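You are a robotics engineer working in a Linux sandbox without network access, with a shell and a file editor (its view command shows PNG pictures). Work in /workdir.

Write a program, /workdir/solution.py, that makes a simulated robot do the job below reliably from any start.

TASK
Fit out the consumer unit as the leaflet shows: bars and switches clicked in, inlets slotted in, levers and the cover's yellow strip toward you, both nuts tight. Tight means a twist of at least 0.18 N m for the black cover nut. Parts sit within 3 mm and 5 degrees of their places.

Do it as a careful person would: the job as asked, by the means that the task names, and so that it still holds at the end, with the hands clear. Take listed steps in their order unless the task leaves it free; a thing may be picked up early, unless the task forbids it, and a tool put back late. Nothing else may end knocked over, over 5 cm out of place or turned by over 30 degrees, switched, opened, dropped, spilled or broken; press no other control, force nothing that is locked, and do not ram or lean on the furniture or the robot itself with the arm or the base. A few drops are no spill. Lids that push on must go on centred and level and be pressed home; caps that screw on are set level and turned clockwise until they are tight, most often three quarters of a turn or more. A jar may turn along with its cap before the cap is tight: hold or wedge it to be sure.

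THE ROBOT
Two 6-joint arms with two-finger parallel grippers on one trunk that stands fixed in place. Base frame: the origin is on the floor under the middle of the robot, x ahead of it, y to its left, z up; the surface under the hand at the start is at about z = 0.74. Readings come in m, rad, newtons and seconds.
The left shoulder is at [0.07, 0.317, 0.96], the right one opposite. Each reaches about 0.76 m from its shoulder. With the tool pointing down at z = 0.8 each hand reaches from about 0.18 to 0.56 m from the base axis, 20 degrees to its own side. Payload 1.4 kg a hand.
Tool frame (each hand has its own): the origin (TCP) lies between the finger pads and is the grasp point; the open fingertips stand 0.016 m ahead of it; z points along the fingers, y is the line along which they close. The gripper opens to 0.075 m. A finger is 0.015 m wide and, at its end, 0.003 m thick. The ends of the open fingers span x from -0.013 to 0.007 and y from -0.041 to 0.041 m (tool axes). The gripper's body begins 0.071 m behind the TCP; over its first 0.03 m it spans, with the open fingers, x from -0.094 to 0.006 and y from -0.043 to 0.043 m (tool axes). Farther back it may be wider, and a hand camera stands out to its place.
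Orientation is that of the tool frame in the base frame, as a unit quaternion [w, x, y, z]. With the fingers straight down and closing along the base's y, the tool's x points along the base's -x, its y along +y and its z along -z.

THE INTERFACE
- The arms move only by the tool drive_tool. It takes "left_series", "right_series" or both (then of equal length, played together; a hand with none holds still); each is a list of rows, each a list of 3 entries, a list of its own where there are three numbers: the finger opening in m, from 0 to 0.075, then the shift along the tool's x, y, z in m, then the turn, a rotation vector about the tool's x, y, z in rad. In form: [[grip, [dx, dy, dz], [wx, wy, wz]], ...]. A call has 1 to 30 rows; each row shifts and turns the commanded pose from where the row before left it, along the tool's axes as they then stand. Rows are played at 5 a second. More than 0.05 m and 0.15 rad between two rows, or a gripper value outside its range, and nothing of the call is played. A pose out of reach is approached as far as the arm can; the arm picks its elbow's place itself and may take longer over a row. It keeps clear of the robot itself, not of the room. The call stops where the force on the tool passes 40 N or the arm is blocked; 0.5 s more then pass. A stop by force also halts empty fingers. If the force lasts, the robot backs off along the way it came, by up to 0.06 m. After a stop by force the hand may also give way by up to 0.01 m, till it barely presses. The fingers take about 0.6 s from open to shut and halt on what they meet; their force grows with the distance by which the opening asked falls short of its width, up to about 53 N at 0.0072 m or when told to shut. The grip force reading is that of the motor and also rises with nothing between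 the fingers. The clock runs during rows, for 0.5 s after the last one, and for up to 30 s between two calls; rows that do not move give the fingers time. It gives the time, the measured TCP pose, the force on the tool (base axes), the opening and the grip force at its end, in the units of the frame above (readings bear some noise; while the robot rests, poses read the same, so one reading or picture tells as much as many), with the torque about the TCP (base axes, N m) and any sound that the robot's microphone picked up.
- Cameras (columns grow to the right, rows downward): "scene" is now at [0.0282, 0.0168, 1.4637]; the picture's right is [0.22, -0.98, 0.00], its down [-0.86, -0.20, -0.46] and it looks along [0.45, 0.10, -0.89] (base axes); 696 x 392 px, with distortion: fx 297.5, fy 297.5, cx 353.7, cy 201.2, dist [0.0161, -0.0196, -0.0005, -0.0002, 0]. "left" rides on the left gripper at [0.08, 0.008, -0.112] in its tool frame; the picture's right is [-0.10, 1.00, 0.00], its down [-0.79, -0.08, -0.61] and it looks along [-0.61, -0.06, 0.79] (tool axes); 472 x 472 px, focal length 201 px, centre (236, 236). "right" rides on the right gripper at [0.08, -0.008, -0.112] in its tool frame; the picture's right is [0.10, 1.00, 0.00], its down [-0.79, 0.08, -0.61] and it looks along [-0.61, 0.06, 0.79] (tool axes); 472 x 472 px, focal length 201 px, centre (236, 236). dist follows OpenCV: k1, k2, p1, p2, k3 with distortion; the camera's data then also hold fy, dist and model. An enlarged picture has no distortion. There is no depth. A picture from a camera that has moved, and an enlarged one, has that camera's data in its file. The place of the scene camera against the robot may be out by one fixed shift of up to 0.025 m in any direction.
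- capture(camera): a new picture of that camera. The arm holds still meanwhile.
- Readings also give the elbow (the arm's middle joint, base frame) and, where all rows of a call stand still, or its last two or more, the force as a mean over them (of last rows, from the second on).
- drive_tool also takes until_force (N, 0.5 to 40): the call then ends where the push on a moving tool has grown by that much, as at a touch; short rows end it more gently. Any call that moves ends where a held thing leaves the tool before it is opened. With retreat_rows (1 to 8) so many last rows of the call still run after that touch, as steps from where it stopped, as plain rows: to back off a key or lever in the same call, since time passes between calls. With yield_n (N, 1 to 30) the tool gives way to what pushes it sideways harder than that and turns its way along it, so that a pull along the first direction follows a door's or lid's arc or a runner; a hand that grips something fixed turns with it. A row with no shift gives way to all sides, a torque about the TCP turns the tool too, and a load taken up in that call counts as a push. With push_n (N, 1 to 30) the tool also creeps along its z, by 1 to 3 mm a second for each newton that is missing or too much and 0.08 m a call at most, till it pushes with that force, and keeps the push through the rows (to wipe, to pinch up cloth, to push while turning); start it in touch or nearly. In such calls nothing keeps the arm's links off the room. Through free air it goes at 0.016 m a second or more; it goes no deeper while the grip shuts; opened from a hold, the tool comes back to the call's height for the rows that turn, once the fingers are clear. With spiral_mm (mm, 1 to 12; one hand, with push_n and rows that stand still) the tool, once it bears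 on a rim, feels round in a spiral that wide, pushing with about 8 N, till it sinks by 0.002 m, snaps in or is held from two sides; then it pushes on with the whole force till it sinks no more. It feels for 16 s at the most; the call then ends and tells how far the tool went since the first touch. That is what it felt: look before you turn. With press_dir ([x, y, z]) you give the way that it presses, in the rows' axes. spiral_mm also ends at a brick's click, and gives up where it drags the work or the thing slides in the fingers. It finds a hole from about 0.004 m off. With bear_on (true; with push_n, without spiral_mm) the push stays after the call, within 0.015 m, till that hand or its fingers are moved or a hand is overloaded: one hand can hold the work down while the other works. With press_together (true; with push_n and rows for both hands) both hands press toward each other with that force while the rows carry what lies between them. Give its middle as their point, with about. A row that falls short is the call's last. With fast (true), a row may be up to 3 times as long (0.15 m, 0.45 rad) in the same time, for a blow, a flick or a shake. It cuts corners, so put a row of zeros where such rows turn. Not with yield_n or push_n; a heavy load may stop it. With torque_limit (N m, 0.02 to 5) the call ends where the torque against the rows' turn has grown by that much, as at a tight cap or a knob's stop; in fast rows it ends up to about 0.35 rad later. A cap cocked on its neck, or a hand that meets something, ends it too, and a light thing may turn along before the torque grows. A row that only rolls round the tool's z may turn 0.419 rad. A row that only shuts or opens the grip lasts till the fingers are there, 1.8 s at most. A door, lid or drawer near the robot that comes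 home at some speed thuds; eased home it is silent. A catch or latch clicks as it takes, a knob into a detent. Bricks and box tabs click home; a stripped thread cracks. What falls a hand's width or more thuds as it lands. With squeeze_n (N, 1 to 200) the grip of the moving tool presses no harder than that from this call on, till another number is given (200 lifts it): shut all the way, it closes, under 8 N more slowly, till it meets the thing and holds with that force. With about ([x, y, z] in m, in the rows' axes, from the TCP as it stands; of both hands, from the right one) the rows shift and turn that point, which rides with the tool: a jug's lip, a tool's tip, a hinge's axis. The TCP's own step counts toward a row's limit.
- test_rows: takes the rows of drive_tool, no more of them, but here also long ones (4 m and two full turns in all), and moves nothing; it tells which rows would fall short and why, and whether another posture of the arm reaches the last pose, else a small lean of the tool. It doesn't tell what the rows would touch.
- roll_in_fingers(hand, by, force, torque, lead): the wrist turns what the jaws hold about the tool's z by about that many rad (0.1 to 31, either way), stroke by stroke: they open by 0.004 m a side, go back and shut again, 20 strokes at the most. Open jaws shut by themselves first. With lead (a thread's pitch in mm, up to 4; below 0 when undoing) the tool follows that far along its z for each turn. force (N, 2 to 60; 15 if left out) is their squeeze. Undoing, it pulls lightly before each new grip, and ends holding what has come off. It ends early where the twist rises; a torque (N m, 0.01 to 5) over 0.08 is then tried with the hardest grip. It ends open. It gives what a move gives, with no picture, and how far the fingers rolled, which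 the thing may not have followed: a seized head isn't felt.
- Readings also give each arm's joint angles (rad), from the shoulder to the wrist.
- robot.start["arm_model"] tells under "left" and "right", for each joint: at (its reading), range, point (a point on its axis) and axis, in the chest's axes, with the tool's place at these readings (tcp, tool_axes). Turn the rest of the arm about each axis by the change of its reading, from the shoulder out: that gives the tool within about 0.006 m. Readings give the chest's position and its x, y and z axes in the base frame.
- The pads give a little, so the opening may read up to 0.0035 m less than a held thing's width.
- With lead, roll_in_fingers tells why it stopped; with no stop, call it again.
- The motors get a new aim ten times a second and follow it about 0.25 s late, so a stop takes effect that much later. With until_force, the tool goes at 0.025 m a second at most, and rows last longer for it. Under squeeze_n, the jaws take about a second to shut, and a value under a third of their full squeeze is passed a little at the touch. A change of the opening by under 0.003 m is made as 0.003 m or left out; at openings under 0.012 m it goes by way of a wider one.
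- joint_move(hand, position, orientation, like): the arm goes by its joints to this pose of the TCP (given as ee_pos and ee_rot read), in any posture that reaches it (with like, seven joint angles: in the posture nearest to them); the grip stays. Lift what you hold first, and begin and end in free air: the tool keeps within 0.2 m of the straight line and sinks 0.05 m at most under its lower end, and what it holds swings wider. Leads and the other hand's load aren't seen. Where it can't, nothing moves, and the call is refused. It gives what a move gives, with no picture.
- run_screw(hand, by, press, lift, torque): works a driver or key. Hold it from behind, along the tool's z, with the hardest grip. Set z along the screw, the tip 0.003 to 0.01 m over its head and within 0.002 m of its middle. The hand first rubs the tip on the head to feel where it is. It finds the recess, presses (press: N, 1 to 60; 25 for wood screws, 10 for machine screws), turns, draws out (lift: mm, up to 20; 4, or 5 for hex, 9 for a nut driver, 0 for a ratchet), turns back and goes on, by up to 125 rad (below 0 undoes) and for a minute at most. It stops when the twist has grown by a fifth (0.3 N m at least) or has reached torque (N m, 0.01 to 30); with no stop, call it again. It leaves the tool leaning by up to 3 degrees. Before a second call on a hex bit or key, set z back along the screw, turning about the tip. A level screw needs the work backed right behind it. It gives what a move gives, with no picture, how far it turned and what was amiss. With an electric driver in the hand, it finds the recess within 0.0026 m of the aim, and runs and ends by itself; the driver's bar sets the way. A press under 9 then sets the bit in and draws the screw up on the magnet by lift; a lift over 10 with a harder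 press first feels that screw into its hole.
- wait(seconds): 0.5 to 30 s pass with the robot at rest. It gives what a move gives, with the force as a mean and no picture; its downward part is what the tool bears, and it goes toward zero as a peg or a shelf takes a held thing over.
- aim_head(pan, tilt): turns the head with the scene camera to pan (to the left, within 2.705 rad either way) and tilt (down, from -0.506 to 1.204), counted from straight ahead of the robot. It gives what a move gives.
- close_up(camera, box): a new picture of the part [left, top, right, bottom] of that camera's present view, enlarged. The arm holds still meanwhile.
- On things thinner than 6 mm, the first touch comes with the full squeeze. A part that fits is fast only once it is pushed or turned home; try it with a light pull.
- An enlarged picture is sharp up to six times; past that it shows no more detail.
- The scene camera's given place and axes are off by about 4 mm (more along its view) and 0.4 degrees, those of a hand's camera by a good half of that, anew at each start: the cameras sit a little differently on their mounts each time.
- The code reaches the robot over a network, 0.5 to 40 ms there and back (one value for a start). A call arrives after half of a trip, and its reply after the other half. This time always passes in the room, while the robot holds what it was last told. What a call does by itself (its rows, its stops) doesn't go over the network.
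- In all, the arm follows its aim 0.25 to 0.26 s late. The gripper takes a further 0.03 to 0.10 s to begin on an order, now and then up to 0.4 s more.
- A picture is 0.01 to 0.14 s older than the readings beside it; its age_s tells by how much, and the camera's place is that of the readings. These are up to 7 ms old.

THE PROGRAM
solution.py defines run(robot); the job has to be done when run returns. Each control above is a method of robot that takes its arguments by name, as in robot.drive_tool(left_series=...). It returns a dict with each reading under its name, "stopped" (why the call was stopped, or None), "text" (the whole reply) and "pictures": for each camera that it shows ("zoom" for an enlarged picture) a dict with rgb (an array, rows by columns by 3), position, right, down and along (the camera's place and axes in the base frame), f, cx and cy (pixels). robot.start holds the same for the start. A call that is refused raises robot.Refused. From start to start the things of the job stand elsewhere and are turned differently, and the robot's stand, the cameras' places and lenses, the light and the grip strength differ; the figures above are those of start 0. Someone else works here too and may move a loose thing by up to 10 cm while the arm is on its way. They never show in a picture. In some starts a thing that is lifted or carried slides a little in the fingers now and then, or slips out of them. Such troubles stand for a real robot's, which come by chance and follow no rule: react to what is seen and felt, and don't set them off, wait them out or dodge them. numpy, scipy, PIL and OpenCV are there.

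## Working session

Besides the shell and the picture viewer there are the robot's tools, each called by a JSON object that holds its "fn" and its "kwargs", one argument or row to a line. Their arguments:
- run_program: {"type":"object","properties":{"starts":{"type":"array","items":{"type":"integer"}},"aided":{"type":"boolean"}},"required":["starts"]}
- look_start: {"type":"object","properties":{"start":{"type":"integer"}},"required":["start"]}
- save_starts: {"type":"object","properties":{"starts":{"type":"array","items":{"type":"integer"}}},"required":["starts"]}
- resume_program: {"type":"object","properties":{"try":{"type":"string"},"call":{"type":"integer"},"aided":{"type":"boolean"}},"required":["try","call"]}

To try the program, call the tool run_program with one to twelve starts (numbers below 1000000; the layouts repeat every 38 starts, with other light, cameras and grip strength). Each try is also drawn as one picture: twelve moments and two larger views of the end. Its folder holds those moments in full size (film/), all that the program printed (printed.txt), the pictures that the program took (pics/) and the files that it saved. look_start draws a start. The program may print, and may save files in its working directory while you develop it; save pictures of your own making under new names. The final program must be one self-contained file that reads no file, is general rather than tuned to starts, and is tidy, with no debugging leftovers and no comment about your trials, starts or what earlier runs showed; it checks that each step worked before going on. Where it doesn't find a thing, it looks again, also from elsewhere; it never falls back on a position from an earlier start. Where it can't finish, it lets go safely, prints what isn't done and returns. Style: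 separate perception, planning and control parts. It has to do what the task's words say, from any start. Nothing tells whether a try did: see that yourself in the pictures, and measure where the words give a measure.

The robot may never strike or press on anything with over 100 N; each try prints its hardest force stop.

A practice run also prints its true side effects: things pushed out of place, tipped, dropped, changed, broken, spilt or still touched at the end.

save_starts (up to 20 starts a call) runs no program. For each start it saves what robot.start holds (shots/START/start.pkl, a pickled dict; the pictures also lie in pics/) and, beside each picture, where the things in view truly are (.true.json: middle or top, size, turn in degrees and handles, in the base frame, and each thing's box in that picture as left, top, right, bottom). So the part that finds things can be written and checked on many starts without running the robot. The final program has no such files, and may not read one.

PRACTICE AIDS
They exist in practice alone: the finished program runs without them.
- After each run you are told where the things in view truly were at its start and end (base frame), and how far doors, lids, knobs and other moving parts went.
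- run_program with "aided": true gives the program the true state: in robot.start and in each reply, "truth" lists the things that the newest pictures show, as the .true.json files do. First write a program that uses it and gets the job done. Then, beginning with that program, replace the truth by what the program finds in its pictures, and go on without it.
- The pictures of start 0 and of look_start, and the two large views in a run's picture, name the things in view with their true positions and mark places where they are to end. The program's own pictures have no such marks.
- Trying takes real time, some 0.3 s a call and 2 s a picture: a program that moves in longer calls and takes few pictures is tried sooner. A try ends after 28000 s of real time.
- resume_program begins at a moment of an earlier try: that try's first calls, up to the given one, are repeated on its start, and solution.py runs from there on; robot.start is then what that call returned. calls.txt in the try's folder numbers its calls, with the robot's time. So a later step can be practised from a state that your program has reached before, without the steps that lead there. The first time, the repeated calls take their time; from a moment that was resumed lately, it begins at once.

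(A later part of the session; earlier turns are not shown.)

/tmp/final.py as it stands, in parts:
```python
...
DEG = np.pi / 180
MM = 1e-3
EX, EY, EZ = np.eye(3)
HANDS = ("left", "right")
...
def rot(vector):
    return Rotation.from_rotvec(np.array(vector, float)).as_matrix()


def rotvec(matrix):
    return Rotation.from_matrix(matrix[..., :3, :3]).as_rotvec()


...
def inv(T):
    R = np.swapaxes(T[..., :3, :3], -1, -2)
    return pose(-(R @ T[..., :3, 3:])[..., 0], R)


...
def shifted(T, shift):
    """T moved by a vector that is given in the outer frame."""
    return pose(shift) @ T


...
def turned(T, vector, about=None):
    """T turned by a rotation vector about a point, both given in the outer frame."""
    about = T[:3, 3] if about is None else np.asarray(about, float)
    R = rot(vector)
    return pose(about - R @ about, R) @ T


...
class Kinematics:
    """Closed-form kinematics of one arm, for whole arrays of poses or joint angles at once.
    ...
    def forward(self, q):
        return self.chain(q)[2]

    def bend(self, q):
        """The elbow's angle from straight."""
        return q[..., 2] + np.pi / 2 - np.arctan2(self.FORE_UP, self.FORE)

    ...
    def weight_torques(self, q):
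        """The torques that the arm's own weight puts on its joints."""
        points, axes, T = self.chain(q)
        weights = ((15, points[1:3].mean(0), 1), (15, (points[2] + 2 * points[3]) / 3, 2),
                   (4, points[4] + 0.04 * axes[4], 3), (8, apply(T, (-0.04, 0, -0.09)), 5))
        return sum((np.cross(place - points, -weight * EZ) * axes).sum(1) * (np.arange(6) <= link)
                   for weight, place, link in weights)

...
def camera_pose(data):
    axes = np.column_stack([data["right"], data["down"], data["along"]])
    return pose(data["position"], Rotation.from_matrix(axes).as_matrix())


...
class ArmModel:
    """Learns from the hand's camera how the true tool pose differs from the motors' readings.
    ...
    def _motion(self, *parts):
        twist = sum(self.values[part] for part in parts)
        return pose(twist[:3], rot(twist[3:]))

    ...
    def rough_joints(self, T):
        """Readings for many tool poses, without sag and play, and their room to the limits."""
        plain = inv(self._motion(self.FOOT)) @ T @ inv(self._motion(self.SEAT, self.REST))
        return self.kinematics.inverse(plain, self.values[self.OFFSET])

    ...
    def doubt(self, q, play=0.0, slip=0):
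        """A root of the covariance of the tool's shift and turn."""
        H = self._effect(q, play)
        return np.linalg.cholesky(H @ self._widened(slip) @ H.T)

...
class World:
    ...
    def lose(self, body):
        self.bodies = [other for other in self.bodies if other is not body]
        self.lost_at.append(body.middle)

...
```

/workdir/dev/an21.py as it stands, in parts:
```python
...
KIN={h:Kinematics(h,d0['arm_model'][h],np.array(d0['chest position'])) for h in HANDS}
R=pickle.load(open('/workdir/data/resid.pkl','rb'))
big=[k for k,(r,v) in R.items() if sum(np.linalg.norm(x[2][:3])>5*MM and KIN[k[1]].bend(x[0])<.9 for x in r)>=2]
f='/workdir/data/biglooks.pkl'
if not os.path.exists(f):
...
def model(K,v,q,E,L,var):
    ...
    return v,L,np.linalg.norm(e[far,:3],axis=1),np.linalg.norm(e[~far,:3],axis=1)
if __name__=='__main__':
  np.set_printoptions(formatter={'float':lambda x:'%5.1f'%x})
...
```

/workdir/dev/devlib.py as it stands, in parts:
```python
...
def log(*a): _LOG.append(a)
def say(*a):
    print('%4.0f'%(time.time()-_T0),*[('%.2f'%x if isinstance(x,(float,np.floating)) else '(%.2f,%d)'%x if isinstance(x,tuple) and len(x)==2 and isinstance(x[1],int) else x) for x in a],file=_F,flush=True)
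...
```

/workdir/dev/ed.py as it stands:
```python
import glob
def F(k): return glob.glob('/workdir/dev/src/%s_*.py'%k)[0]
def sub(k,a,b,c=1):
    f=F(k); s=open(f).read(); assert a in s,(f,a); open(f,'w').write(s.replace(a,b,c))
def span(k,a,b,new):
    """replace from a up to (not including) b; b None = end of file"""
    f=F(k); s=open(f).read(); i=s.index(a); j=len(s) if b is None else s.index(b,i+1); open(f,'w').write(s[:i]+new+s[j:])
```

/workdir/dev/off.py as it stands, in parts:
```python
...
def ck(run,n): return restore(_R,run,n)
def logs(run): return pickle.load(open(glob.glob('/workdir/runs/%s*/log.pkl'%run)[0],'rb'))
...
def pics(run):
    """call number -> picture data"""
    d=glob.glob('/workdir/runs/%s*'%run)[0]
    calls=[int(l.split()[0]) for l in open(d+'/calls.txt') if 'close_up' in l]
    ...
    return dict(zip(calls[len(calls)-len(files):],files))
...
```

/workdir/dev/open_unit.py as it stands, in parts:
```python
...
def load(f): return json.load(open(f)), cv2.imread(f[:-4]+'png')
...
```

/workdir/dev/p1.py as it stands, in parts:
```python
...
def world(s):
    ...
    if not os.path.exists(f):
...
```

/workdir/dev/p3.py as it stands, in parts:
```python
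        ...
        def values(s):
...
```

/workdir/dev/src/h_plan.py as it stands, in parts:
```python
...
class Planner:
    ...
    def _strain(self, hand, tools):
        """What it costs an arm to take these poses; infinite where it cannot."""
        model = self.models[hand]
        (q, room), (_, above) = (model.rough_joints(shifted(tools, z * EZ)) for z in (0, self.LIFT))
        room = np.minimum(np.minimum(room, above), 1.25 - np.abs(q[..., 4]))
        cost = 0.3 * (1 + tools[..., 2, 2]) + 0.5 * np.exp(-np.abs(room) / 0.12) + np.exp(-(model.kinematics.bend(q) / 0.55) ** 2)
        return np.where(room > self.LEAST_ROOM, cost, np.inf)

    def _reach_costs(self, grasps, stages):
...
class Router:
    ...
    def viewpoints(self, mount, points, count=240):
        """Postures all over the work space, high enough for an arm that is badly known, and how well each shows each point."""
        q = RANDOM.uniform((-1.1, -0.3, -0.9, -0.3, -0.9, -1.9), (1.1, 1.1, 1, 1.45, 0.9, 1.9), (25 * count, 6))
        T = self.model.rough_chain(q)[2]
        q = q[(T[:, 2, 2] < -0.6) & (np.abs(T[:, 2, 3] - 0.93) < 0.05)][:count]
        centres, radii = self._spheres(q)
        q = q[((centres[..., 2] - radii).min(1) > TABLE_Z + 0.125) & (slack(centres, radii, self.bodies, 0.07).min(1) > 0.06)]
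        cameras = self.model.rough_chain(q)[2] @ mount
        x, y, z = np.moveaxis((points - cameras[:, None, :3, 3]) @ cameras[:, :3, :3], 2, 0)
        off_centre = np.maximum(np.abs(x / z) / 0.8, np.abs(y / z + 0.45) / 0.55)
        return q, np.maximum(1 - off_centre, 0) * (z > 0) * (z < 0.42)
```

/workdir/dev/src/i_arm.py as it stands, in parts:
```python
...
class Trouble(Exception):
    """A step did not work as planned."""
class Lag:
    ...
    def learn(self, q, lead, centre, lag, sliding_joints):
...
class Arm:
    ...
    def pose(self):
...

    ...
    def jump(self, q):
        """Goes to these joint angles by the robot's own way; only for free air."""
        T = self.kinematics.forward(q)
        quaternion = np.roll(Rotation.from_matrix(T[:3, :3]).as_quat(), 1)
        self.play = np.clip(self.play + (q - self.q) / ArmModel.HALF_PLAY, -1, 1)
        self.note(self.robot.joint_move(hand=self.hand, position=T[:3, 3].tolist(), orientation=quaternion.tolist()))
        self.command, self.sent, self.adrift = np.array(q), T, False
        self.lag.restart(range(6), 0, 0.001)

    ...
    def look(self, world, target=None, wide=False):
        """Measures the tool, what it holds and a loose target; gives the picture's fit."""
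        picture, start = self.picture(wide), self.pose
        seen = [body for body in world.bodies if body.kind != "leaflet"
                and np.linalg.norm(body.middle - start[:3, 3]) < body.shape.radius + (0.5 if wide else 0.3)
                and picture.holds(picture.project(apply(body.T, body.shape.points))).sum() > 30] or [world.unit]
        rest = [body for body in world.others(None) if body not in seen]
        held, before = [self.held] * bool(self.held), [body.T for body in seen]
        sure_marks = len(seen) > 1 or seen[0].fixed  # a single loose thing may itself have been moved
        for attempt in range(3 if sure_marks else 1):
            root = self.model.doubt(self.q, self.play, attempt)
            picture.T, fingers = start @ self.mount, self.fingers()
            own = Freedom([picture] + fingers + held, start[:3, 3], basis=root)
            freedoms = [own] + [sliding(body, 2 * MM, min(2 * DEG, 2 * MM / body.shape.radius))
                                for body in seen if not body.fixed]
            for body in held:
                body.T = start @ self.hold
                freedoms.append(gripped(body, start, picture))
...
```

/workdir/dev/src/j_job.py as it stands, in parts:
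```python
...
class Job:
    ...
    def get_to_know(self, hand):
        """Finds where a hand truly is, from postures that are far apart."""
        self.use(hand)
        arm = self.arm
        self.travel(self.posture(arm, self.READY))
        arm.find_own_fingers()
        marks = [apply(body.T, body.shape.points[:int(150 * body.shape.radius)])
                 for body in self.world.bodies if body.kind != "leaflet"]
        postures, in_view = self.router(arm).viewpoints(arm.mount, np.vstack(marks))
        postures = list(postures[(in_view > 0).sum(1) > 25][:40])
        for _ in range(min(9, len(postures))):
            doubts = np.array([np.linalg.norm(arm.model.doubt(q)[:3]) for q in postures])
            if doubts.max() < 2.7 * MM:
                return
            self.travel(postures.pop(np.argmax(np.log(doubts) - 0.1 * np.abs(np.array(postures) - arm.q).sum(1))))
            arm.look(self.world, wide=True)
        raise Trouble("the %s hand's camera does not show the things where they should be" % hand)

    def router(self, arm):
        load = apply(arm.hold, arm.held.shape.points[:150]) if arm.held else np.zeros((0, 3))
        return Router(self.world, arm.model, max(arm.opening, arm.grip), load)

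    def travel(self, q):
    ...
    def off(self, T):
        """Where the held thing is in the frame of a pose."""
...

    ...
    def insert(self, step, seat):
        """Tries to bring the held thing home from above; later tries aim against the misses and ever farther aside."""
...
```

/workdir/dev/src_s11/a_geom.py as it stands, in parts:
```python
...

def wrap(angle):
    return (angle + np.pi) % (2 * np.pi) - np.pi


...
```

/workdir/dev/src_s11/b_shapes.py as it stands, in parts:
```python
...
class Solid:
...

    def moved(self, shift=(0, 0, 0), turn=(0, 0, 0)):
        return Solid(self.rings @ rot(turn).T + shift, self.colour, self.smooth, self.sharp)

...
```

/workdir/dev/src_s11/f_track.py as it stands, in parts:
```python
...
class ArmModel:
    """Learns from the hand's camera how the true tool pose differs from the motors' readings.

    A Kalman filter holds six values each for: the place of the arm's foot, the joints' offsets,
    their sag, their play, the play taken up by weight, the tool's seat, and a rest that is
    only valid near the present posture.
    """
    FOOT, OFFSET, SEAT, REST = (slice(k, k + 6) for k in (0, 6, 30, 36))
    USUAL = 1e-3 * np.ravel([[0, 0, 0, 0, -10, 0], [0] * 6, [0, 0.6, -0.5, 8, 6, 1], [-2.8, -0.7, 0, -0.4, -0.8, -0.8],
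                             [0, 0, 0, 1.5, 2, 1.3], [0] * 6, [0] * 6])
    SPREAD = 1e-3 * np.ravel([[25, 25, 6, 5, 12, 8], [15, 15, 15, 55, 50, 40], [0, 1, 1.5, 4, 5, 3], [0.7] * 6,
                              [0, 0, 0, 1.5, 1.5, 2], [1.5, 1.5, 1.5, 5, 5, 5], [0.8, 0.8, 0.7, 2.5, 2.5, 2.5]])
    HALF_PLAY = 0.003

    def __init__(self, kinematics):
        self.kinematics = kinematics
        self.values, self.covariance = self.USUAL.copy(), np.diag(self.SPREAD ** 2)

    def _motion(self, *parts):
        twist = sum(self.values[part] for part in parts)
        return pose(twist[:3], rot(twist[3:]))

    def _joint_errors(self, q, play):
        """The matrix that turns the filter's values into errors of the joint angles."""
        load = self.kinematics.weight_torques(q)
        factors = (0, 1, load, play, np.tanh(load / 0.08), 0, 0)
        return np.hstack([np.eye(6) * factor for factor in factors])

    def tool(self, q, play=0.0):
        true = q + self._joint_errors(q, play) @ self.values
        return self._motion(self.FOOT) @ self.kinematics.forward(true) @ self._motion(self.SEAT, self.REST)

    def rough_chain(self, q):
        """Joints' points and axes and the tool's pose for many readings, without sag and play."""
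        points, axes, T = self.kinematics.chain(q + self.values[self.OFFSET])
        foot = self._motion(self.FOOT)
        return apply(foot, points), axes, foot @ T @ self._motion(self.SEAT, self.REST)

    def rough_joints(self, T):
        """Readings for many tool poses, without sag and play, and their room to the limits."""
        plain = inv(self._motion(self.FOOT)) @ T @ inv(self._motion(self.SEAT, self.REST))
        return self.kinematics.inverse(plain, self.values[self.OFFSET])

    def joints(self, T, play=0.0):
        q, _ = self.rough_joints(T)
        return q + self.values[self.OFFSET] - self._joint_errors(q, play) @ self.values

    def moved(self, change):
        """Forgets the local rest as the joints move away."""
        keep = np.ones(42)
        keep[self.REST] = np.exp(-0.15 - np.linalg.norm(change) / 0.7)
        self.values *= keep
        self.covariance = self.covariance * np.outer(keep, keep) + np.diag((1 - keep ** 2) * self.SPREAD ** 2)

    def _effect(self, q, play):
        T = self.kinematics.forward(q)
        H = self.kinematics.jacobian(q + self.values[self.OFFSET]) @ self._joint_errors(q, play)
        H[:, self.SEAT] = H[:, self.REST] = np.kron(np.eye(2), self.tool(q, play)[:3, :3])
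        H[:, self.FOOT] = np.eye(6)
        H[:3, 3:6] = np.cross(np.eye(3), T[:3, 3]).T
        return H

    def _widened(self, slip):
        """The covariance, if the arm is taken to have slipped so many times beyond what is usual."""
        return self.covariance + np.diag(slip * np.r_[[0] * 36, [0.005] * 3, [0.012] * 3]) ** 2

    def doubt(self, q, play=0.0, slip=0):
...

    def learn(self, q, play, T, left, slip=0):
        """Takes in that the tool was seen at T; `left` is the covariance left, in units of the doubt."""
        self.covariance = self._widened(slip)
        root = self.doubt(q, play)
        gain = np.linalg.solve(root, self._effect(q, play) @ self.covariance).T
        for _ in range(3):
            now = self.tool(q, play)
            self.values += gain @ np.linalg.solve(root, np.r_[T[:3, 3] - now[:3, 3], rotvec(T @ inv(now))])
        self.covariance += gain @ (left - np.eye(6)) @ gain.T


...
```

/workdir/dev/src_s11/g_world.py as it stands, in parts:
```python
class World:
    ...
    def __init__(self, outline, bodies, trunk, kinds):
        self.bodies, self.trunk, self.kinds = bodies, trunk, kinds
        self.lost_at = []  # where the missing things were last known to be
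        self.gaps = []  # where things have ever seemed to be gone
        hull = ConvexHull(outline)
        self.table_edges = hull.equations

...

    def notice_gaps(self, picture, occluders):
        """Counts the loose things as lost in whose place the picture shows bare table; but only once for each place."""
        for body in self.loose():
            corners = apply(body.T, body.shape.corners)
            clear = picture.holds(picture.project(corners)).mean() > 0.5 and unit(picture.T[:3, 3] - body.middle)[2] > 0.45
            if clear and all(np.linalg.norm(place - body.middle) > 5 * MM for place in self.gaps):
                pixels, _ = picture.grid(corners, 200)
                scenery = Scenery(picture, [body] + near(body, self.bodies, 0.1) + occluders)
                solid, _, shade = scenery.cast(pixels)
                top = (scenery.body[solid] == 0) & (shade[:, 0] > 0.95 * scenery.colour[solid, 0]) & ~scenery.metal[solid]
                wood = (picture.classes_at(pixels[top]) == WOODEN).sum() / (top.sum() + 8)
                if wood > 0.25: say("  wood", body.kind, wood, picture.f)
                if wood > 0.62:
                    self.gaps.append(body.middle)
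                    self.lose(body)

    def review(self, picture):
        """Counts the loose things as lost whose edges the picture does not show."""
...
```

```bash
cd /workdir/dev && cat devlib.py; head -c 600 ../runs/048_start105/calls.txt; cat > an22.py <<'EOF'
exec(open('/workdir/dev/off.py').read())
L=logs('048_start105'); print(collections.Counter(l[0] for l in L))
EOF
python3 an22.py
```

```text
import time, pickle, os, traceback
cv2.setNumThreads(1); np.seterr(invalid="ignore")
np.set_printoptions(precision=1,suppress=True,linewidth=200,floatmode='fixed')
_LOG=[]; _F=open('log.txt','w'); _T0=time.time(); _N=[0]
os.makedirs('v',exist_ok=True)
def log(*a): _LOG.append(a)
def say(*a):
    print('%4.0f'%(time.time()-_T0),*[('%.2f'%x if isinstance(x,(float,np.floating)) else '(%.2f,%d)'%x if isinstance(x,tuple) and len(x)==2 and isinstance(x[1],int) else x) for x in a],file=_F,flush=True)
def keep(pic,outline=None):
    _N[0]+=1; s=2 if pic.rgb.shape[1]<800 else 1
    im=cv2.resize(np.ascontiguousarray(pic.rgb[:,:,::-1]),None,fx=s,fy=s,interpolation=cv2.INTER_CUBIC)
    if outline is not None and len(outline.pixels):
        off,cl=outline.search(3)
        for (u,v),o,c in zip(outline.pixels,off,cl):
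            cv2.circle(im,(int(((u+.5)*s-.5)*16),int(((v+.5)*s-.5)*16)),18,(0,255,0) if abs(o)<1.2 and c>0.3 else ((0,255,255) if c>0.3 else (0,0,255)),-1,cv2.LINE_AA,4)
    cv2.imwrite('v/%03d.jpg'%_N[0],im,[1,80]); return '#%d'%_N[0]
def show(arm,fit,start,rough):
    T=arm.pose
    say('  look',keep(fit.picture,fit.outlines[0]),arm.hand[0],fit.support(),'R'*int(rough),'corr',(T[:3,3]-start[:3,3])/MM,'%.1f'%(gap(T,start)[1]/DEG),*(['held',fit.support(arm.held)] if arm.held else []))
def finish(): pickle.dump(_LOG,open('log.pkl','wb'))
class Spy:
    STD=('stops so far','clock','left_','right_','chest','head pan','left joints allow','right joints allow')
    def __init__(s,r): s.r=r; s.start=r.start; s.Refused=r.Refused; s.n=0
    def __getattr__(s,name):
        def call(**k):
            s.n+=1; rep=getattr(s.r,name)(**k)
            if name not in ('capture','close_up','test_rows') or 'heard' in rep['text']:
                odd=[l for l in rep['text'].split('\n') if not l.startswith(s.STD)]
                if odd: say('   !!',s.n,name,' | '.join(odd)[:600],[k for k in rep if not k.startswith(s.STD+('text','stopped','pictures'))])
            return rep
        return call
def err(A,B): D=inv(A)@B; return np.r_[D[:3,3]/MM,rotvec(D)/DEG]
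import gzip
class _P(pickle.Pickler):
    def persistent_id(s,o):
        if isinstance(o,Spy): return 'robot'
        if isinstance(o,type) and globals().get(o.__name__) is o: return o.__name__
def checkpoint(job,tag,*extra):
    os.makedirs('ck',exist_ok=True)
    with gzip.open('ck/%d.pkl'%job.robot.n,'wb',1) as f: _P(f).dump((job,)+extra)
    say('  CK',job.robot.n,tag)
    import ctypes; ctypes.CDLL('libc.so.6').malloc_trim(0)
def restore(robot,run,n):
    import glob
    spy=Spy(robot); spy.n=n
    class U(pickle.Unpickler):
        def persistent_load(s,i): return spy if i=='robot' else globals()[i]
    return U(gzip.open(glob.glob('/workdir/runs/%s*/ck/%d.pkl'%(run,n))[0])).load()
_TR=collections.Counter()
def count_trouble(step):
    _TR[id(step)]+=1
    if _TR[id(step)]>=4: raise KeyError('too many troubles')
1 1.8 s joint_move
2 4.1 s joint_move
3 5.2 s aim_head
4 5.2 s capture
5 5.2 s close_up
6 5.2 s close_up
7 5.2 s close_up
8 5.3 s close_up
9 5.3 s close_up
10 5.3 s close_up
11 5.3 s close_up
12 5.4 s close_up
13 5.4 s close_up
14 5.4 s close_up
15 5.5 s close_up
16 5.5 s close_up
17 16.9 s drive_tool
18 16.9 s capture
19 19.7 s drive_tool
20 19.8 s capture
21 26.0 s drive_tool
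22 26.1 s capture
23 32.4 s drive_tool
24 32.5 s capture
25 39.3 s drive_tool
26 40.4 s drive_tool
27 40.4 s capture
28 44.1 s drive_tool
29 44.1 s capture
30 50.9 s drive_tool
31 53.0 s drive_tool
32 58.8 s drive_tool
Counter({'follow': 227, 'look': 150})
```

```bash
cd /workdir/dev && cat > an22.py <<'EOF'
exec(open('/workdir/dev/off.py').read())
d0=pickle.load(open('/workdir/shots/0/start.pkl','rb'))
KIN={h:Kinematics(h,d0['arm_model'][h],np.array(d0['chest position'])) for h in HANDS}
run='048_start105'
L=[l for l in logs(run) if l[0]=='look' and l[1]=='left']
P=pics(run)
cams=np.array([camera_pose(json.load(open(f))) for f in P.values()])
job=ck(run,min(int(x.split('/')[-1][:-4]) for x in glob.glob('/workdir/runs/%s/ck/*.pkl'%run)))[0]
arm=job.arms['left']; K=arm.kinematics
for l in L:
    if K.bend(l[2])<1.1:
        C=K.forward(l[2])@arm.mount
        k=np.linalg.norm((cams-C)[:,:3,3],axis=1).argmin()
        print('bend %.2f'%K.bend(l[2]),'read-FK',(cams[k]-C)[:3,3]/MM,rotvec(cams[k]@inv(C))/DEG,'seen-FK',(l[5]@arm.mount-C)[:3,3]/MM)
EOF
python3 an22.py
```

```text
bend 0.93 read-FK [  9.6 -59.7 -47.2] [25.1 23.9 54.8] seen-FK [  3.7   6.4 -13.9]
bend 0.81 read-FK [-3.3  2.5  0.7] [-0.1 -0.1  0.0] seen-FK [-10.6   2.9  -0.2]
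bend 0.88 read-FK [-3.6  2.1  0.4] [-0.0 -0.0 -0.0] seen-FK [-9.9  2.6 -0.9]
bend 0.78 read-FK [-3.4  2.6  0.6] [-0.1 -0.1 -0.0] seen-FK [-10.2   4.8  -1.8]
bend 0.94 read-FK [-1.1 -3.6  2.7] [ 0.1 -0.0 -0.1] seen-FK [-6.9  2.8 -3.2]
bend 1.06 read-FK [-0.8 -3.6  2.0] [ 0.2  0.0 -0.0] seen-FK [-6.9  3.4 -3.3]
bend 0.93 read-FK [-2.1 -3.0  1.6] [ 0.5  0.2 -0.0] seen-FK [-7.8  0.3 -5.2]
```

```bash
cd /workdir/dev && ls ../runs/043_start67 ../runs/045_start90; for r in 043_start67 045_start90; do sed -i "s/^run=.*/run='$r'/" an22.py; python3 an22.py; done
```

```text
../runs/043_start67:
calls.txt
ck
film
film.png
log.pkl
log.txt
pics
printed.txt
solution.py
v

../runs/045_start90:
calls.txt
ck
film
film.png
log.pkl
log.txt
pics
printed.txt
solution.py
v
bend 0.44 read-FK [ -4.3 -36.9 -12.0] [32.3 46.7 43.1] seen-FK [ 24.5   6.8 -17.7]
bend 0.75 read-FK [-15.8 -71.2 -64.1] [  50.2  -31.0 -153.9] seen-FK [ 18.5 -12.5 -15.4]
bend 0.77 read-FK [ 3.2 -2.1 -0.4] [-0.1  0.0 -0.1] seen-FK [ 18.0 -16.0  -4.5]
bend 0.82 read-FK [ 3.2 -2.7 -0.2] [-0.1  0.0  0.0] seen-FK [ 18.3 -18.4  -4.2]
bend 0.75 read-FK [ 3.2 -2.8  0.4] [-0.1 -0.0 -0.1] seen-FK [ 17.4 -16.5  -5.5]
bend 0.98 read-FK [-3.5 -0.3 -2.0] [ 0.1 -0.1 -0.0] seen-FK [19.7 -0.9 -1.6]
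bend 1.07 read-FK [-4.1 -0.2 -1.7] [ 0.1 -0.0  0.1] seen-FK [19.6 -2.2 -1.3]
bend 1.00 read-FK [-3.9 -0.1 -2.1] [ 0.1 -0.1  0.0] seen-FK [19.0 -3.0 -4.1]
bend 0.96 read-FK [-1.4  3.8 -0.6] [ 0.0 -0.1  0.0] seen-FK [25.7 -4.0 -3.7]
bend 1.09 read-FK [-1.6  3.1 -0.4] [-0.0 -0.2 -0.1] seen-FK [25.8 -3.8 -3.3]
bend 0.94 read-FK [-1.8  4.5 -0.1] [ 0.0 -0.2  0.1] seen-FK [25.9 -6.7 -5.2]
bend 0.18 read-FK [-2.3 -2.5 -1.9] [0.1 0.1 0.0] seen-FK [ -0.7 -24.4  -8.4]
bend 0.11 read-FK [-2.1 -3.0 -1.9] [ 0.1 -0.1  0.0] seen-FK [ -2.3 -28.7  -9.8]
bend 0.07 read-FK [-1.9 -3.4 -2.0] [ 0.0 -0.0 -0.0] seen-FK [ -2.3 -28.5 -10.0]
bend 1.06 read-FK [-1.5  3.7 -0.1] [ 0.0 -0.0 -0.0] seen-FK [28.3 -6.0 -5.1]
bend 1.07 read-FK [-1.4  2.6  0.4] [-0.5 -0.2  0.3] seen-FK [28.5 -8.7 -5.8]
bend 1.10 read-FK [-1.4 -2.7 -2.1] [0.1 0.0 0.1] seen-FK [17.1 -5.0 -7.1]
bend 1.02 read-FK [-3.1  2.3 -1.1] [-0.0 -0.1 -0.1] seen-FK [23.7 -1.3 -0.8]
bend 1.01 read-FK [-3.0  3.0 -0.9] [-0.0 -0.2  0.1] seen-FK [23.9 -3.6 -2.2]
bend 0.98 read-FK [-2.8 -2.0 -2.0] [0.1 0.0 0.1] seen-FK [20.5  6.4 -7.8]
bend 1.07 read-FK [-2.5 -1.9 -1.9] [ 0.1 -0.1  0.1] seen-FK [21.4  7.8 -8.0]
bend 1.02 read-FK [-3.0 -2.7 -2.4] [ 0.1 -0.0  0.0] seen-FK [ 18.3   3.9 -10.2]
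bend 0.92 read-FK [ 11.3 -12.5 -74.5] [  28.3  -42.4 -122.0] seen-FK [ 20.2  27.5 -10.9]
bend 0.94 read-FK [1.0 2.0 1.1] [ 0.0  0.0 -0.1] seen-FK [20.6 31.9  2.0]
bend 0.98 read-FK [0.8 2.2 1.1] [ 0.1  0.1 -0.1] seen-FK [20.3 31.6  1.9]
bend 1.02 read-FK [0.7 1.7 1.4] [ 0.0 -0.1 -0.1] seen-FK [20.7 30.7  2.2]
bend 0.94 read-FK [-0.4  1.0  1.2] [-0.1  0.2 -0.1] seen-FK [19.9 30.7  0.5]
bend 0.64 read-FK [-0.8 -2.0  1.3] [-0.1  0.0 -0.1] seen-FK [ 5.1 24.2 -8.9]
bend 0.57 read-FK [-0.4 -1.7  1.5] [-0.1 -0.0 -0.1] seen-FK [ 1.3 21.5 -8.7]
bend 0.64 read-FK [-0.9 -2.0  1.3] [-0.1  0.0 -0.1] seen-FK [ 3.8 24.2 -8.3]
bend 0.53 read-FK [ 0.0 -1.2  1.9] [-0.1 -0.0  0.0] seen-FK [ 3.3 24.7 -7.8]
bend 1.09 read-FK [-0.1 -0.3  2.6] [-0.1 -0.1  0.0] seen-FK [23.2 16.7  0.4]
bend 1.08 read-FK [-0.3 -0.4  2.3] [-0.1 -0.0  0.0] seen-FK [22.5 17.0  0.1]
bend 0.79 read-FK [0.9 2.0 0.9] [0.1 0.1 0.0] seen-FK [17.6 29.2 -0.3]
bend 0.87 read-FK [0.7 2.2 0.9] [0.1 0.1 0.0] seen-FK [16.0 27.4 -0.5]
bend 0.96 read-FK [0.5 1.9 1.0] [ 0.1  0.1 -0.0] seen-FK [16.4 27.5 -0.3]
bend 0.83 read-FK [0.4 1.9 0.9] [ 0.1  0.0 -0.1] seen-FK [17.0 27.3 -1.3]
bend 0.74 read-FK [0.0 1.8 0.6] [ 0.1  0.1 -0.1] seen-FK [10.2 20.4 -2.2]
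bend 0.86 read-FK [-0.2  2.4  1.1] [ 0.1  0.1 -0.1] seen-FK [10.0 20.4 -2.3]
bend 0.71 read-FK [-0.2  2.0  0.8] [ 0.1  0.1 -0.1] seen-FK [ 9.1 22.1 -3.4]
bend 0.68 read-FK [0.7 1.8 1.0] [ 0.0 -0.0 -0.1] seen-FK [15.2 28.7 -0.5]
bend 0.81 read-FK [0.5 1.8 0.6] [ 0.0  0.1 -0.1] seen-FK [15.8 27.8 -1.4]
bend 0.89 read-FK [0.7 2.4 1.0] [ 0.1  0.0 -0.0] seen-FK [15.9 29.3  0.2]
bend 0.75 read-FK [0.7 2.2 0.6] [ 0.0  0.1 -0.0] seen-FK [16.4 29.0 -0.6]
bend 0.66 read-FK [0.1 1.8 0.3] [ 0.1  0.1 -0.1] seen-FK [14.5 29.9 -1.4]
bend 0.74 read-FK [1.0 2.3 0.6] [ 0.1 -0.0 -0.0] seen-FK [15.6 29.7 -1.3]
bend 0.85 read-FK [1.3 2.7 0.6] [0.1 0.0 0.0] seen-FK [16.2 30.3 -0.7]
bend 0.70 read-FK [0.4 1.6 0.2] [ 0.1  0.1 -0.1] seen-FK [15.5 29.7 -1.5]
bend 0.53 read-FK [0.3 2.1 0.5] [ 0.1  0.1 -0.1] seen-FK [10.8 29.5 -1.6]
bend 0.63 read-FK [0.5 2.1 0.8] [ 0.1  0.0 -0.0] seen-FK [12.5 29.3 -1.1]
bend 0.74 read-FK [0.8 2.3 1.1] [ 0.1  0.0 -0.1] seen-FK [16.2 31.9  0.1]
bend 0.72 read-FK [0.9 1.7 1.2] [ 0.1 -0.1 -0.1] seen-FK [16.6 31.1 -0.2]
bend 0.78 read-FK [0.8 2.2 0.8] [ 0.1 -0.0 -0.0] seen-FK [16.3 31.3 -0.5]
bend 0.61 read-FK [0.7 2.5 0.5] [ 0.1  0.1 -0.0] seen-FK [14.1 31.0 -0.9]
bend 0.60 read-FK [0.4 1.7 0.2] [ 0.1  0.0 -0.1] seen-FK [12.7 30.3 -2.2]
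bend 0.69 read-FK [0.8 2.7 0.6] [0.1 0.1 0.0] seen-FK [13.8 31.0 -1.8]
bend 0.79 read-FK [1.2 2.5 0.2] [ 0.1  0.1 -0.0] seen-FK [15.9 32.0 -1.5]
bend 0.61 read-FK [0.5 2.0 0.3] [ 0.2  0.0 -0.0] seen-FK [12.8 31.2 -1.8]
bend 0.93 read-FK [-1.8 -0.8  0.7] [-0.1  0.0  0.0] seen-FK [ 5.7 16.1 -0.2]
bend 1.00 read-FK [-1.8 -0.7  0.1] [-0.0  0.0 -0.1] seen-FK [ 5.7 16.6 -0.2]
bend 0.88 read-FK [-1.7 -1.7  0.2] [-0.1  0.0 -0.1] seen-FK [ 5.6 16.7 -1.4]
bend 0.42 read-FK [0.1 2.4 0.0] [ 0.1  0.1 -0.1] seen-FK [-1.0 16.3 -5.1]
bend 0.45 read-FK [0.3 2.0 0.2] [ 0.1  0.0 -0.1] seen-FK [ 1.2 16.3 -4.9]
bend 0.18 read-FK [ 0.2  2.5 -0.3] [ 0.0  0.1 -0.0] seen-FK [-6.1 15.1 -6.4]
bend 0.35 read-FK [ 0.5  1.8 -0.2] [ 0.0  0.0 -0.1] seen-FK [ 3.4 31.3 -4.6]
bend 0.55 read-FK [ 0.6  2.2 -0.3] [ 0.1  0.1 -0.1] seen-FK [ 8.7 30.9 -3.9]
bend 0.72 read-FK [0.9 1.5 0.4] [-0.1 -0.0 -0.1] seen-FK [15.2 33.1 -2.4]
bend 0.71 read-FK [0.3 1.6 0.4] [ 0.1  0.0 -0.1] seen-FK [14.7 32.8 -3.1]
bend 0.77 read-FK [1.1 2.0 0.6] [ 0.0 -0.1 -0.1] seen-FK [15.1 32.4 -2.7]
bend 0.59 read-FK [1.0 2.3 0.5] [ 0.0 -0.0 -0.0] seen-FK [12.8 33.1 -3.2]
bend 0.93 read-FK [-2.0  0.7 -0.2] [-0.0  0.1 -0.0] seen-FK [ 8.9 29.4 -1.3]
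bend 1.05 read-FK [-2.2  1.4 -0.6] [-0.0  0.1 -0.0] seen-FK [ 8.8 29.1 -1.4]
bend 0.95 read-FK [-1.8  1.3  0.1] [-0.0  0.1 -0.1] seen-FK [ 8.2 29.3 -2.6]
bend 1.05 read-FK [-0.7 -2.1  1.6] [-0.1 -0.1 -0.0] seen-FK [11.6 26.4 -4.2]
bend 1.05 read-FK [-1.4 -0.6  1.2] [-0.2  0.5  0.1] seen-FK [10.8 26.4 -6.1]
bend 1.04 read-FK [-1.3 -1.9  1.1] [-0.1 -0.0 -0.1] seen-FK [10.5 26.9 -5.5]
bend 1.08 read-FK [0.9 2.0 0.4] [ 0.2  0.0 -0.5] seen-FK [14.1 23.0 -3.9]
bend 1.08 read-FK [1.0 1.8 1.4] [ 0.0  0.0 -0.1] seen-FK [14.5 22.7 -5.4]
```

```bash
cd /workdir/dev && cp -r src src_s12 && cat > /tmp/e.py <<'EOF'
import sys; sys.path.insert(0,'/workdir/dev')
from ed import *
span('f','''    A Kalman filter holds six values each for: the place''','    HALF_PLAY','''    A Kalman filter holds six values each for: the place of the arm's foot, the joints' offsets,
    their sag, their play, the play taken up by weight, the tool's seat, a rest that is only
    valid near the present posture, and two errors that set in as the arm stretches ahead.
    """
    FOOT, OFFSET, SEAT, REST = (slice(k, k + 6) for k in (0, 6, 30, 36))
    STRETCH, STRETCH_BENDS = slice(42, 54), (1.05, 0.6)
    USUAL = 1e-3 * np.ravel([[0, 0, 0, 0, -10, 0], [0] * 6, [0, 0.6, -0.5, 8, 6, 1], [-2.8, -0.7, 0, -0.4, -0.8, -0.8],
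                             [0, 0, 0, 1.5, 2, 1.3]] + [[0] * 6] * 4)
    SPREAD = 1e-3 * np.ravel([[25, 25, 6, 5, 12, 8], [15, 15, 15, 55, 50, 40], [0, 1, 1.5, 4, 5, 3], [0.7] * 6,
                              [0, 0, 0, 1.5, 1.5, 2], [1.5, 1.5, 1.5, 5, 5, 5], [0.8, 0.8, 0.7, 2.5, 2.5, 2.5]]
                             + [[10, 4, 3, 3, 8, 12]] * 2)
''')
span('f','    def _motion(self','    def rough_chain','''    def _motion(self, *parts):
        twist = sum(self.values[part] for part in parts)
        return pose(twist[:3], rot(twist[3:]))

    def _stretch_shares(self, q):
        return np.clip(1 - self.kinematics.bend(q) / max(np.cos(q[0]), 0.05) / np.array(self.STRETCH_BENDS), 0, 1)

    def _stretch(self, q):
        """The motion, about the arm's root, that the stretch of this posture adds."""
        twist = self._stretch_shares(q) @ self.values[self.STRETCH].reshape(-1, 6)
        return shifted(turned(np.eye(4), twist[3:], self.kinematics.root), twist[:3])

    def _joint_errors(self, q, play):
        """The matrix that turns the filter's values into errors of the joint angles."""
        load = self.kinematics.weight_torques(q)
        factors = (0, 1, load, play, np.tanh(load / 0.08), 0, 0, 0, 0)
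        return np.hstack([np.eye(6) * factor for factor in factors])

    def tool(self, q, play=0.0):
        true = q + self._joint_errors(q, play) @ self.values
        return self._stretch(q) @ self._motion(self.FOOT) @ self.kinematics.forward(true) @ self._motion(self.SEAT, self.REST)

''')
sub('f','for many readings, without sag and play."""','for many readings, without sag, play and stretch."""')
sub('f','for many tool poses, without sag and play, and','for many tool poses, without sag, play and stretch, and')
span('f','    def joints(self','    def moved','''    def spare_bend(self, q):
        """What is left of the elbow's bend in rough postures, once it has made up for the reach that the stretch takes."""
        x, y = 0.75 * self.values[self.STRETCH].reshape(-1, 6).sum(0)[:2]
        loss = np.maximum(-x * np.cos(q[..., 0]) - y * np.sin(q[..., 0]), 0)
        return np.sqrt(np.maximum(self.kinematics.bend(q) ** 2 - 4 * loss / self.kinematics.UPPER, 0))

    def joints(self, T, play=0.0):
        q, _ = self.rough_joints(T)
        for _ in range(8 * self._stretch_shares(q).any()):
            q += 0.7 * (self.rough_joints(inv(self._stretch(q)) @ T)[0] - q)
        return q + self.values[self.OFFSET] - self._joint_errors(q, play) @ self.values

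''')
sub('f','keep = np.ones(42)','keep = np.ones_like(self.values)')
sub('f','''        H[:, self.FOOT] = np.eye(6)
        H[:3, 3:6] = np.cross(np.eye(3), T[:3, 3]).T
''','''        H[:, self.FOOT] = lever(T[:3, 3])
        H[:, self.STRETCH] = np.kron(self._stretch_shares(q), lever(T[:3, 3] - self.kinematics.root))
''')
sub('f','''        return self.covariance + np.diag(slip * np.r_[[0] * 36, [0.005] * 3, [0.012] * 3]) ** 2
''','''        spread = np.zeros_like(self.values)
        spread[self.REST] = slip * np.repeat((0.005, 0.012), 3)
        return self.covariance + np.diag(spread ** 2)
''')
sub('a','''def wrap(angle):''','''def lever(offset):
    """The matrix that takes a small shift and turn over to a point at this offset."""
    return np.block([[np.eye(3), np.cross(np.eye(3), offset).T], [np.zeros((3, 3)), np.eye(3)]])


def wrap(angle):''')
EOF
python3 /tmp/e.py; cat > an23.py <<'EOF'
# sequential replay of the looks through the filter: prediction errors at far reach
exec(open('/workdir/dev/off.py').read())
d0=pickle.load(open('/workdir/shots/0/start.pkl','rb'))
KIN={h:Kinematics(h,d0['arm_model'][h],np.array(d0['chest position'])) for h in HANDS}
R=pickle.load(open('/workdir/data/resid.pkl','rb'))
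big=list(pickle.load(open('/workdir/data/biglooks.pkl','rb')))
f='/workdir/data/replay.pkl'
if not os.path.exists(f):
    rest=[k for k in R if k not in big and sum(KIN[k[1]].bend(x[0])<.9 for x in R[k][0])>8][::2]
    pickle.dump({k:[l if l[0]=='look' else l[:1]+l[4:5] for l in logs(k[0]) if l[1]==k[1]] for k in big+rest},open(f,'wb'))
D=pickle.load(open(f,'rb'))
def replay(k,cls):
    K=KIN[k[1]]; m=cls(K); q=None; out=[]; n=0
    for l in D[k]:
        if l[0]=='follow':
            if q is not None: m.moved(l[1]-q)
            q=l[1]; continue
        _,h,q,play,start,T,root0,left0=l[:8]; n+=1
        ri=np.linalg.inv(root0); I=ri.T@(np.linalg.inv(left0)-np.eye(6))@ri
        now=m.tool(q,play); e=np.r_[(T-now)[:3,3],rotvec(T@inv(now))]; root=m.doubt(q,play)
        if n>6: out.append((K.bend(q),np.linalg.norm(e[:3])/MM,np.linalg.norm(root[:3])/MM,np.linalg.norm(np.linalg.solve(root,e))))
        left=np.linalg.inv(np.eye(6)+root.T@I@root); d=root@(np.eye(6)-left)@np.linalg.solve(root,e)
        m.learn(q,play,shifted(turned(now,d[3:]),d[:3]),left)
    return np.array(out),m
def variant(sd,**kw):
    return type('V',(ArmModel,),dict(SPREAD=np.r_[ArmModel.SPREAD[:42],np.resize(sd,12)*1e-3],**kw))
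def drift(rate):
    def moved(s,c):
        ArmModel.moved(s,c); s.covariance[42:,42:]+=np.diag(rate*s.SPREAD[42:]**2)
    return moved
if __name__=='__main__':
  sd=[10,4,3,3,8,12]
  for name,cls in dict(none=variant([0]),two=variant(sd),drift=variant(sd,moved=drift(1e-4)),one=variant(sd+[0]*6,STRETCH_BENDS=(.9,.5))).items():
    for grp,ks in (('big',big),('rest',[k for k in D if k not in big])):
        o=np.vstack([replay(k,cls)[0] for k in ks]); s=''
        for lo,hi in ((0,.5),(.5,.9),(.9,1.3),(1.3,9)):
            e=o[(o[:,0]>=lo)&(o[:,0]<hi)]; s+=' | n%4d med %.1f p90 %.1f max %4.1f dbt %.1f'%(len(e),np.median(e[:,1]),np.percentile(e[:,1],90),e[:,1].max(),np.median(e[:,2]))
        print('%-5s %-4s'%(name,grp),s,flush=True)
EOF
time python3 an23.py
```

```text
none  big   | n 218 med 2.3 p90 9.9 max 29.6 dbt 1.3 | n1052 med 1.0 p90 2.1 max 14.6 dbt 1.3 | n 883 med 0.9 p90 1.9 max  5.8 dbt 1.3 | n1423 med 0.7 p90 1.5 max  7.2 dbt 1.4
none  rest  | n 275 med 0.9 p90 2.1 max  6.6 dbt 1.3 | n1603 med 0.7 p90 1.2 max  5.2 dbt 1.3 | n1608 med 0.6 p90 1.1 max 22.3 dbt 1.3 | n2308 med 0.5 p90 1.0 max  3.8 dbt 1.4
two   big   | n 218 med 1.6 p90 4.3 max 18.7 dbt 1.5 | n1052 med 0.8 p90 1.7 max  9.7 dbt 1.3 | n 883 med 0.7 p90 1.3 max  2.9 dbt 1.3 | n1423 med 0.6 p90 1.1 max  2.4 dbt 1.4
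two   rest  | n 275 med 0.9 p90 2.1 max  4.7 dbt 1.5 | n1603 med 0.7 p90 1.2 max  4.9 dbt 1.4 | n1608 med 0.6 p90 1.1 max 22.3 dbt 1.3 | n2308 med 0.5 p90 1.0 max  3.9 dbt 1.4
drift big   | n 218 med 1.5 p90 4.3 max 18.7 dbt 1.5 | n1052 med 0.8 p90 1.7 max  9.7 dbt 1.3 | n 883 med 0.7 p90 1.3 max  2.9 dbt 1.3 | n1423 med 0.6 p90 1.1 max  2.4 dbt 1.4
drift rest  | n 275 med 0.9 p90 2.1 max  4.7 dbt 1.5 | n1603 med 0.7 p90 1.2 max  4.9 dbt 1.4 | n1608 med 0.6 p90 1.1 max 22.3 dbt 1.3 | n2308 med 0.5 p90 1.0 max  3.9 dbt 1.4
one   big   | n 218 med 1.7 p90 4.7 max 18.7 dbt 1.4 | n1052 med 0.9 p90 1.8 max  9.7 dbt 1.3 | n 883 med 0.7 p90 1.3 max  3.3 dbt 1.3 | n1423 med 0.6 p90 1.1 max  2.5 dbt 1.4
one   rest  | n 275 med 1.0 p90 2.0 max  5.3 dbt 1.4 | n1603 med 0.7 p90 1.2 max  4.9 dbt 1.4 | n1608 med 0.6 p90 1.1 max 22.3 dbt 1.3 | n2308 med 0.5 p90 1.0 max  3.9 dbt 1.4
real	2m33.470s
user	2m33.360s
sys	0m0.088s
```

```bash
cd /workdir/dev && cat > /tmp/e.py <<'EOF'
import sys; sys.path.insert(0,'/workdir/dev')
from ed import *
span('h','''        (q, room), (_, above) = (model.rough_joints(shifted(tools, z * EZ)) for z in (0, self.LIFT))
''','''        return np.where(room > self.LEAST_ROOM''','''        (q, room), (_, above) = (model.rough_joints(shifted(tools, z * EZ)) for z in (0, self.LIFT))
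        bend = model.spare_bend(q)
        room = np.min([room, above, bend / 2, 1.25 - np.abs(q[..., 4])], 0)
        cost = 0.3 * (1 + tools[..., 2, 2]) + 0.5 * np.exp(-np.abs(room) / 0.12) + np.exp(-(bend / 0.55) ** 2)
''')
sub('h','RANDOM.uniform((-1.1, -0.3, -0.9,','RANDOM.uniform((-1.1, -0.3, -1.1,')
span('j','''        postures = list(postures[(in_view > 0).sum(1) > 25][:40])
''','''    def router(self''','''        postures = list(postures[(in_view > 0).sum(1) > 25][:80])
        for _ in range(min(11, len(postures) - 1)):
            doubts = arm.model.shift_doubts(postures)
            if doubts.max() < 2.7 * MM:
                break
            self.travel(postures.pop(np.argmax(np.log(doubts) - 0.1 * np.abs(np.array(postures) - arm.q).sum(1))))
            arm.look(self.world, wide=True)
            say("  bend", arm.kinematics.bend(arm.q), doubts.max() / MM, arm.model.values[42:] * 1e3)
        if not postures or np.median(arm.model.shift_doubts(postures)) > 2.7 * MM:
            raise Trouble("the %s hand's camera does not show the things where they should be" % hand)

''')
sub('f','''    def learn(self, q, play, T''','''    def shift_doubts(self, postures):
        return np.array([np.linalg.norm(self.doubt(q)[:3]) for q in postures])

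    def learn(self, q, play, T''')
sub('g','''        self.gaps = []  # where things have ever seemed to be gone
''','''        self.gaps = []  # where things have ever seemed to be gone
''')
sub('g','''    def notice_gaps(self''','''    def miss(self, body):
        """Counts a thing as lost that is not seen in its place."""
        self.gaps.append(body.middle)
        self.lose(body)

    def missed_in_vain(self, body):
        """Whether a thing has seemed to be gone from its place, and yet has been found there again."""
        return any(np.linalg.norm(place - body.middle) < 5 * MM for place in self.gaps)

    def notice_gaps(self''')
sub('g','if clear and all(np.linalg.norm(place - body.middle) > 5 * MM for place in self.gaps):','if clear and not self.missed_in_vain(body):')
sub('g','''                    self.gaps.append(body.middle)
                    self.lose(body)

    def review''','''                    self.miss(body)

    def review''')
sub('i','''        sure_marks = len(seen) > 1 or seen[0].fixed  # a single loose thing may itself have been moved
''','''        sure_marks = len(seen) > 1 or seen[0].fixed or world.missed_in_vain(seen[0])  # a lone thing may have been moved
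''')
EOF
python3 /tmp/e.py; grep -n "def refit" -A16 src/e_detect.py | head -90; cat p1.py
```

```text
57:def refit(picture, body, others, starts, freedom, turn_price=0):
58-    """Fits a body anew from several starting poses, leaves it at the best one and gives its support."""
59-    before, best, most = body.T, body.T, 0
60-    for body.T in starts:
61-        support = Fit([picture], [body], [freedom()], others, (20, 10, 5, 3), 200).support()[0]
62-        support -= turn_price * max(gap(body.T, before)[1] - 3 * DEG, 0)
63-        if support > most + 0.02:
64-            best, most = body.T, support
65-        if most > 0.8:
66-            break
67-    body.T = best
68-    return most
69-
70-
71:def refit_resting(picture, body, others):
72-    steps = sorted(itertools.product((0, -1, 1, -2, 2), repeat=2), key=np.linalg.norm)
73-    starts = [shifted(body.T, (7 * MM * x, 7 * MM * y, 0)) for x, y in steps]
74-    return refit(picture, body, others, starts, lambda: sliding(body, 6 * MM, 10 * DEG))
75-
76-
77:def refit_held(picture, body, others, tool):
78-    """Fits a thing that may have slid between the pads or, less likely, swung there."""
79-    steps = sorted(itertools.product((0, -1, 1, -2), (0, -1, 1, -2, 2)), key=np.linalg.norm)
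80-    pad, axes = apply(tool, PAD), tool[:3, :3]
81-    starts = [raised(turned(body.T, 12 * DEG * swing * axes[:, 1], pad), 6 * MM * rise) for rise, swing in steps]
82-    shift, turn = np.array([3, 1, 3]) * MM, np.array([1.5, 6, 1.5]) * DEG
83-    return refit(picture, body, others, starts, lambda: Freedom([body], pad, shift, turn, axes), turn_price=0.8)
84-
85-
86:def refit_tumbled(picture, body, others):
87-    """Fits a thing that may lean on others, from ever more distant starting poses."""
88-    random = np.random.default_rng(0)
89-    starts = [shifted(turned(body.T, random.normal(0, 0.25 * s, 3), body.middle), random.normal((0, 0, 0.008 * s), 0.008 * s))
90-              for s in np.linspace(0, 1, 40)]
91-    return refit(picture, body, others, starts, lambda: Freedom([body], body.middle, 4 * MM, 10 * DEG))
92-
93-
94-def read_lever(picture, body, others):
95-    """Settles the side of a switch's lever and notes how red it is; the outline tells neither."""
96-    kinds = WIDE_SWITCHES if body.kind in WIDE_SWITCHES else [body.kind]
97-    poses = [body.T, body.T @ pose(rotation=rot(np.pi * EZ))]
98-    match = np.array([[coloured_like(picture, Body(kind, T), others, 5000)[1] for T in poses] for kind in kinds])
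99-    body.T = poses[int(match[:, 1].max() > match[:, 0].max() + 0.03)]
100-    body.redness += match[0].max() - match[-1].max()
101-
102-
exec(open('/workdir/dev/off.py').read())
d=pickle.load(open('/workdir/shots/0/start.pkl','rb'))
M={h:ArmModel(Kinematics(h,d['arm_model'][h],np.array(d['chest position']))) for h in HANDS}
STEPS=leaflet_steps(); KINDS=[s.kind for s in STEPS]
def world(s):
    f=f'/workdir/data/world_{s}.pkl'
    if not os.path.exists(f):
        D=pickle.load(open(f'/workdir/data/scene_{s}.pkl','rb'))
        data=stitched([dict(p,rgb=cv2.imdecode(p['png'],1)) for t,p in D if t=='tile']); pic=Picture(data,colour_table(data['rgb']))
        pickle.dump(World(*survey(pic,KINDS),KINDS),open(f,'wb'))
    return pickle.load(open(f,'rb'))
def sim(W,M=M):
    for m in M.values(): m.values[:2]=W.trunk.T[:2,3]
    J=Job.__new__(Job); J.world=W; J.planner=Planner(W,M); out=[]
    for k,st in enumerate(STEPS):
        o=' %d:'%(k+1)
        for _ in range(8):
            try: b,m=J.choose(st)
            except Trouble as t:
                o+='**%s%s'%(str(t)[:30],[b.middle[:2].round(2).tolist() for b in W.loose(st.kind)])
                if W.loose(st.kind): b=max(W.loose(st.kind),key=lambda b:b.middle[0]); b.T=W.unit.T@st.place; b.fixed=True
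                break
            b.T=W.unit.T@st.place if (m.aim=='mount') else m.target; b.fixed=(m.aim=='mount'); sk=round(abs(m.skew)/DEG); o+='<%d>'%sk*(sk>3)
            o+=m.hand[0].upper()+'%d'%round(np.arccos(min(1,-m.place[2,2]))/DEG)+'^%d'%round(np.arccos(min(1,m.target[2,2]))/DEG)*int(m.target[2,2]<.9999)+'x'*int(abs((inv(m.target)@m.place)[0,1])>.9 and b.kind!='nut')+'/%.1f'%m.cost if (m.aim=='mount') else (m.hand[0] if m.aim!='drag' else '~')+('(%s)'%b.kind[:2])*(b.kind!=st.kind)
            if (m.aim=='mount'): break
        out.append(o)
    return ''.join(out)
if __name__=='__main__':
  for s in map(int,sys.argv[1:]):
    W=world(s); t0=time.time(); o=sim(W); print(s,W.unit.T[:2,3]/MM,'%.0fs'%(time.time()-t0),o,flush=True)
```

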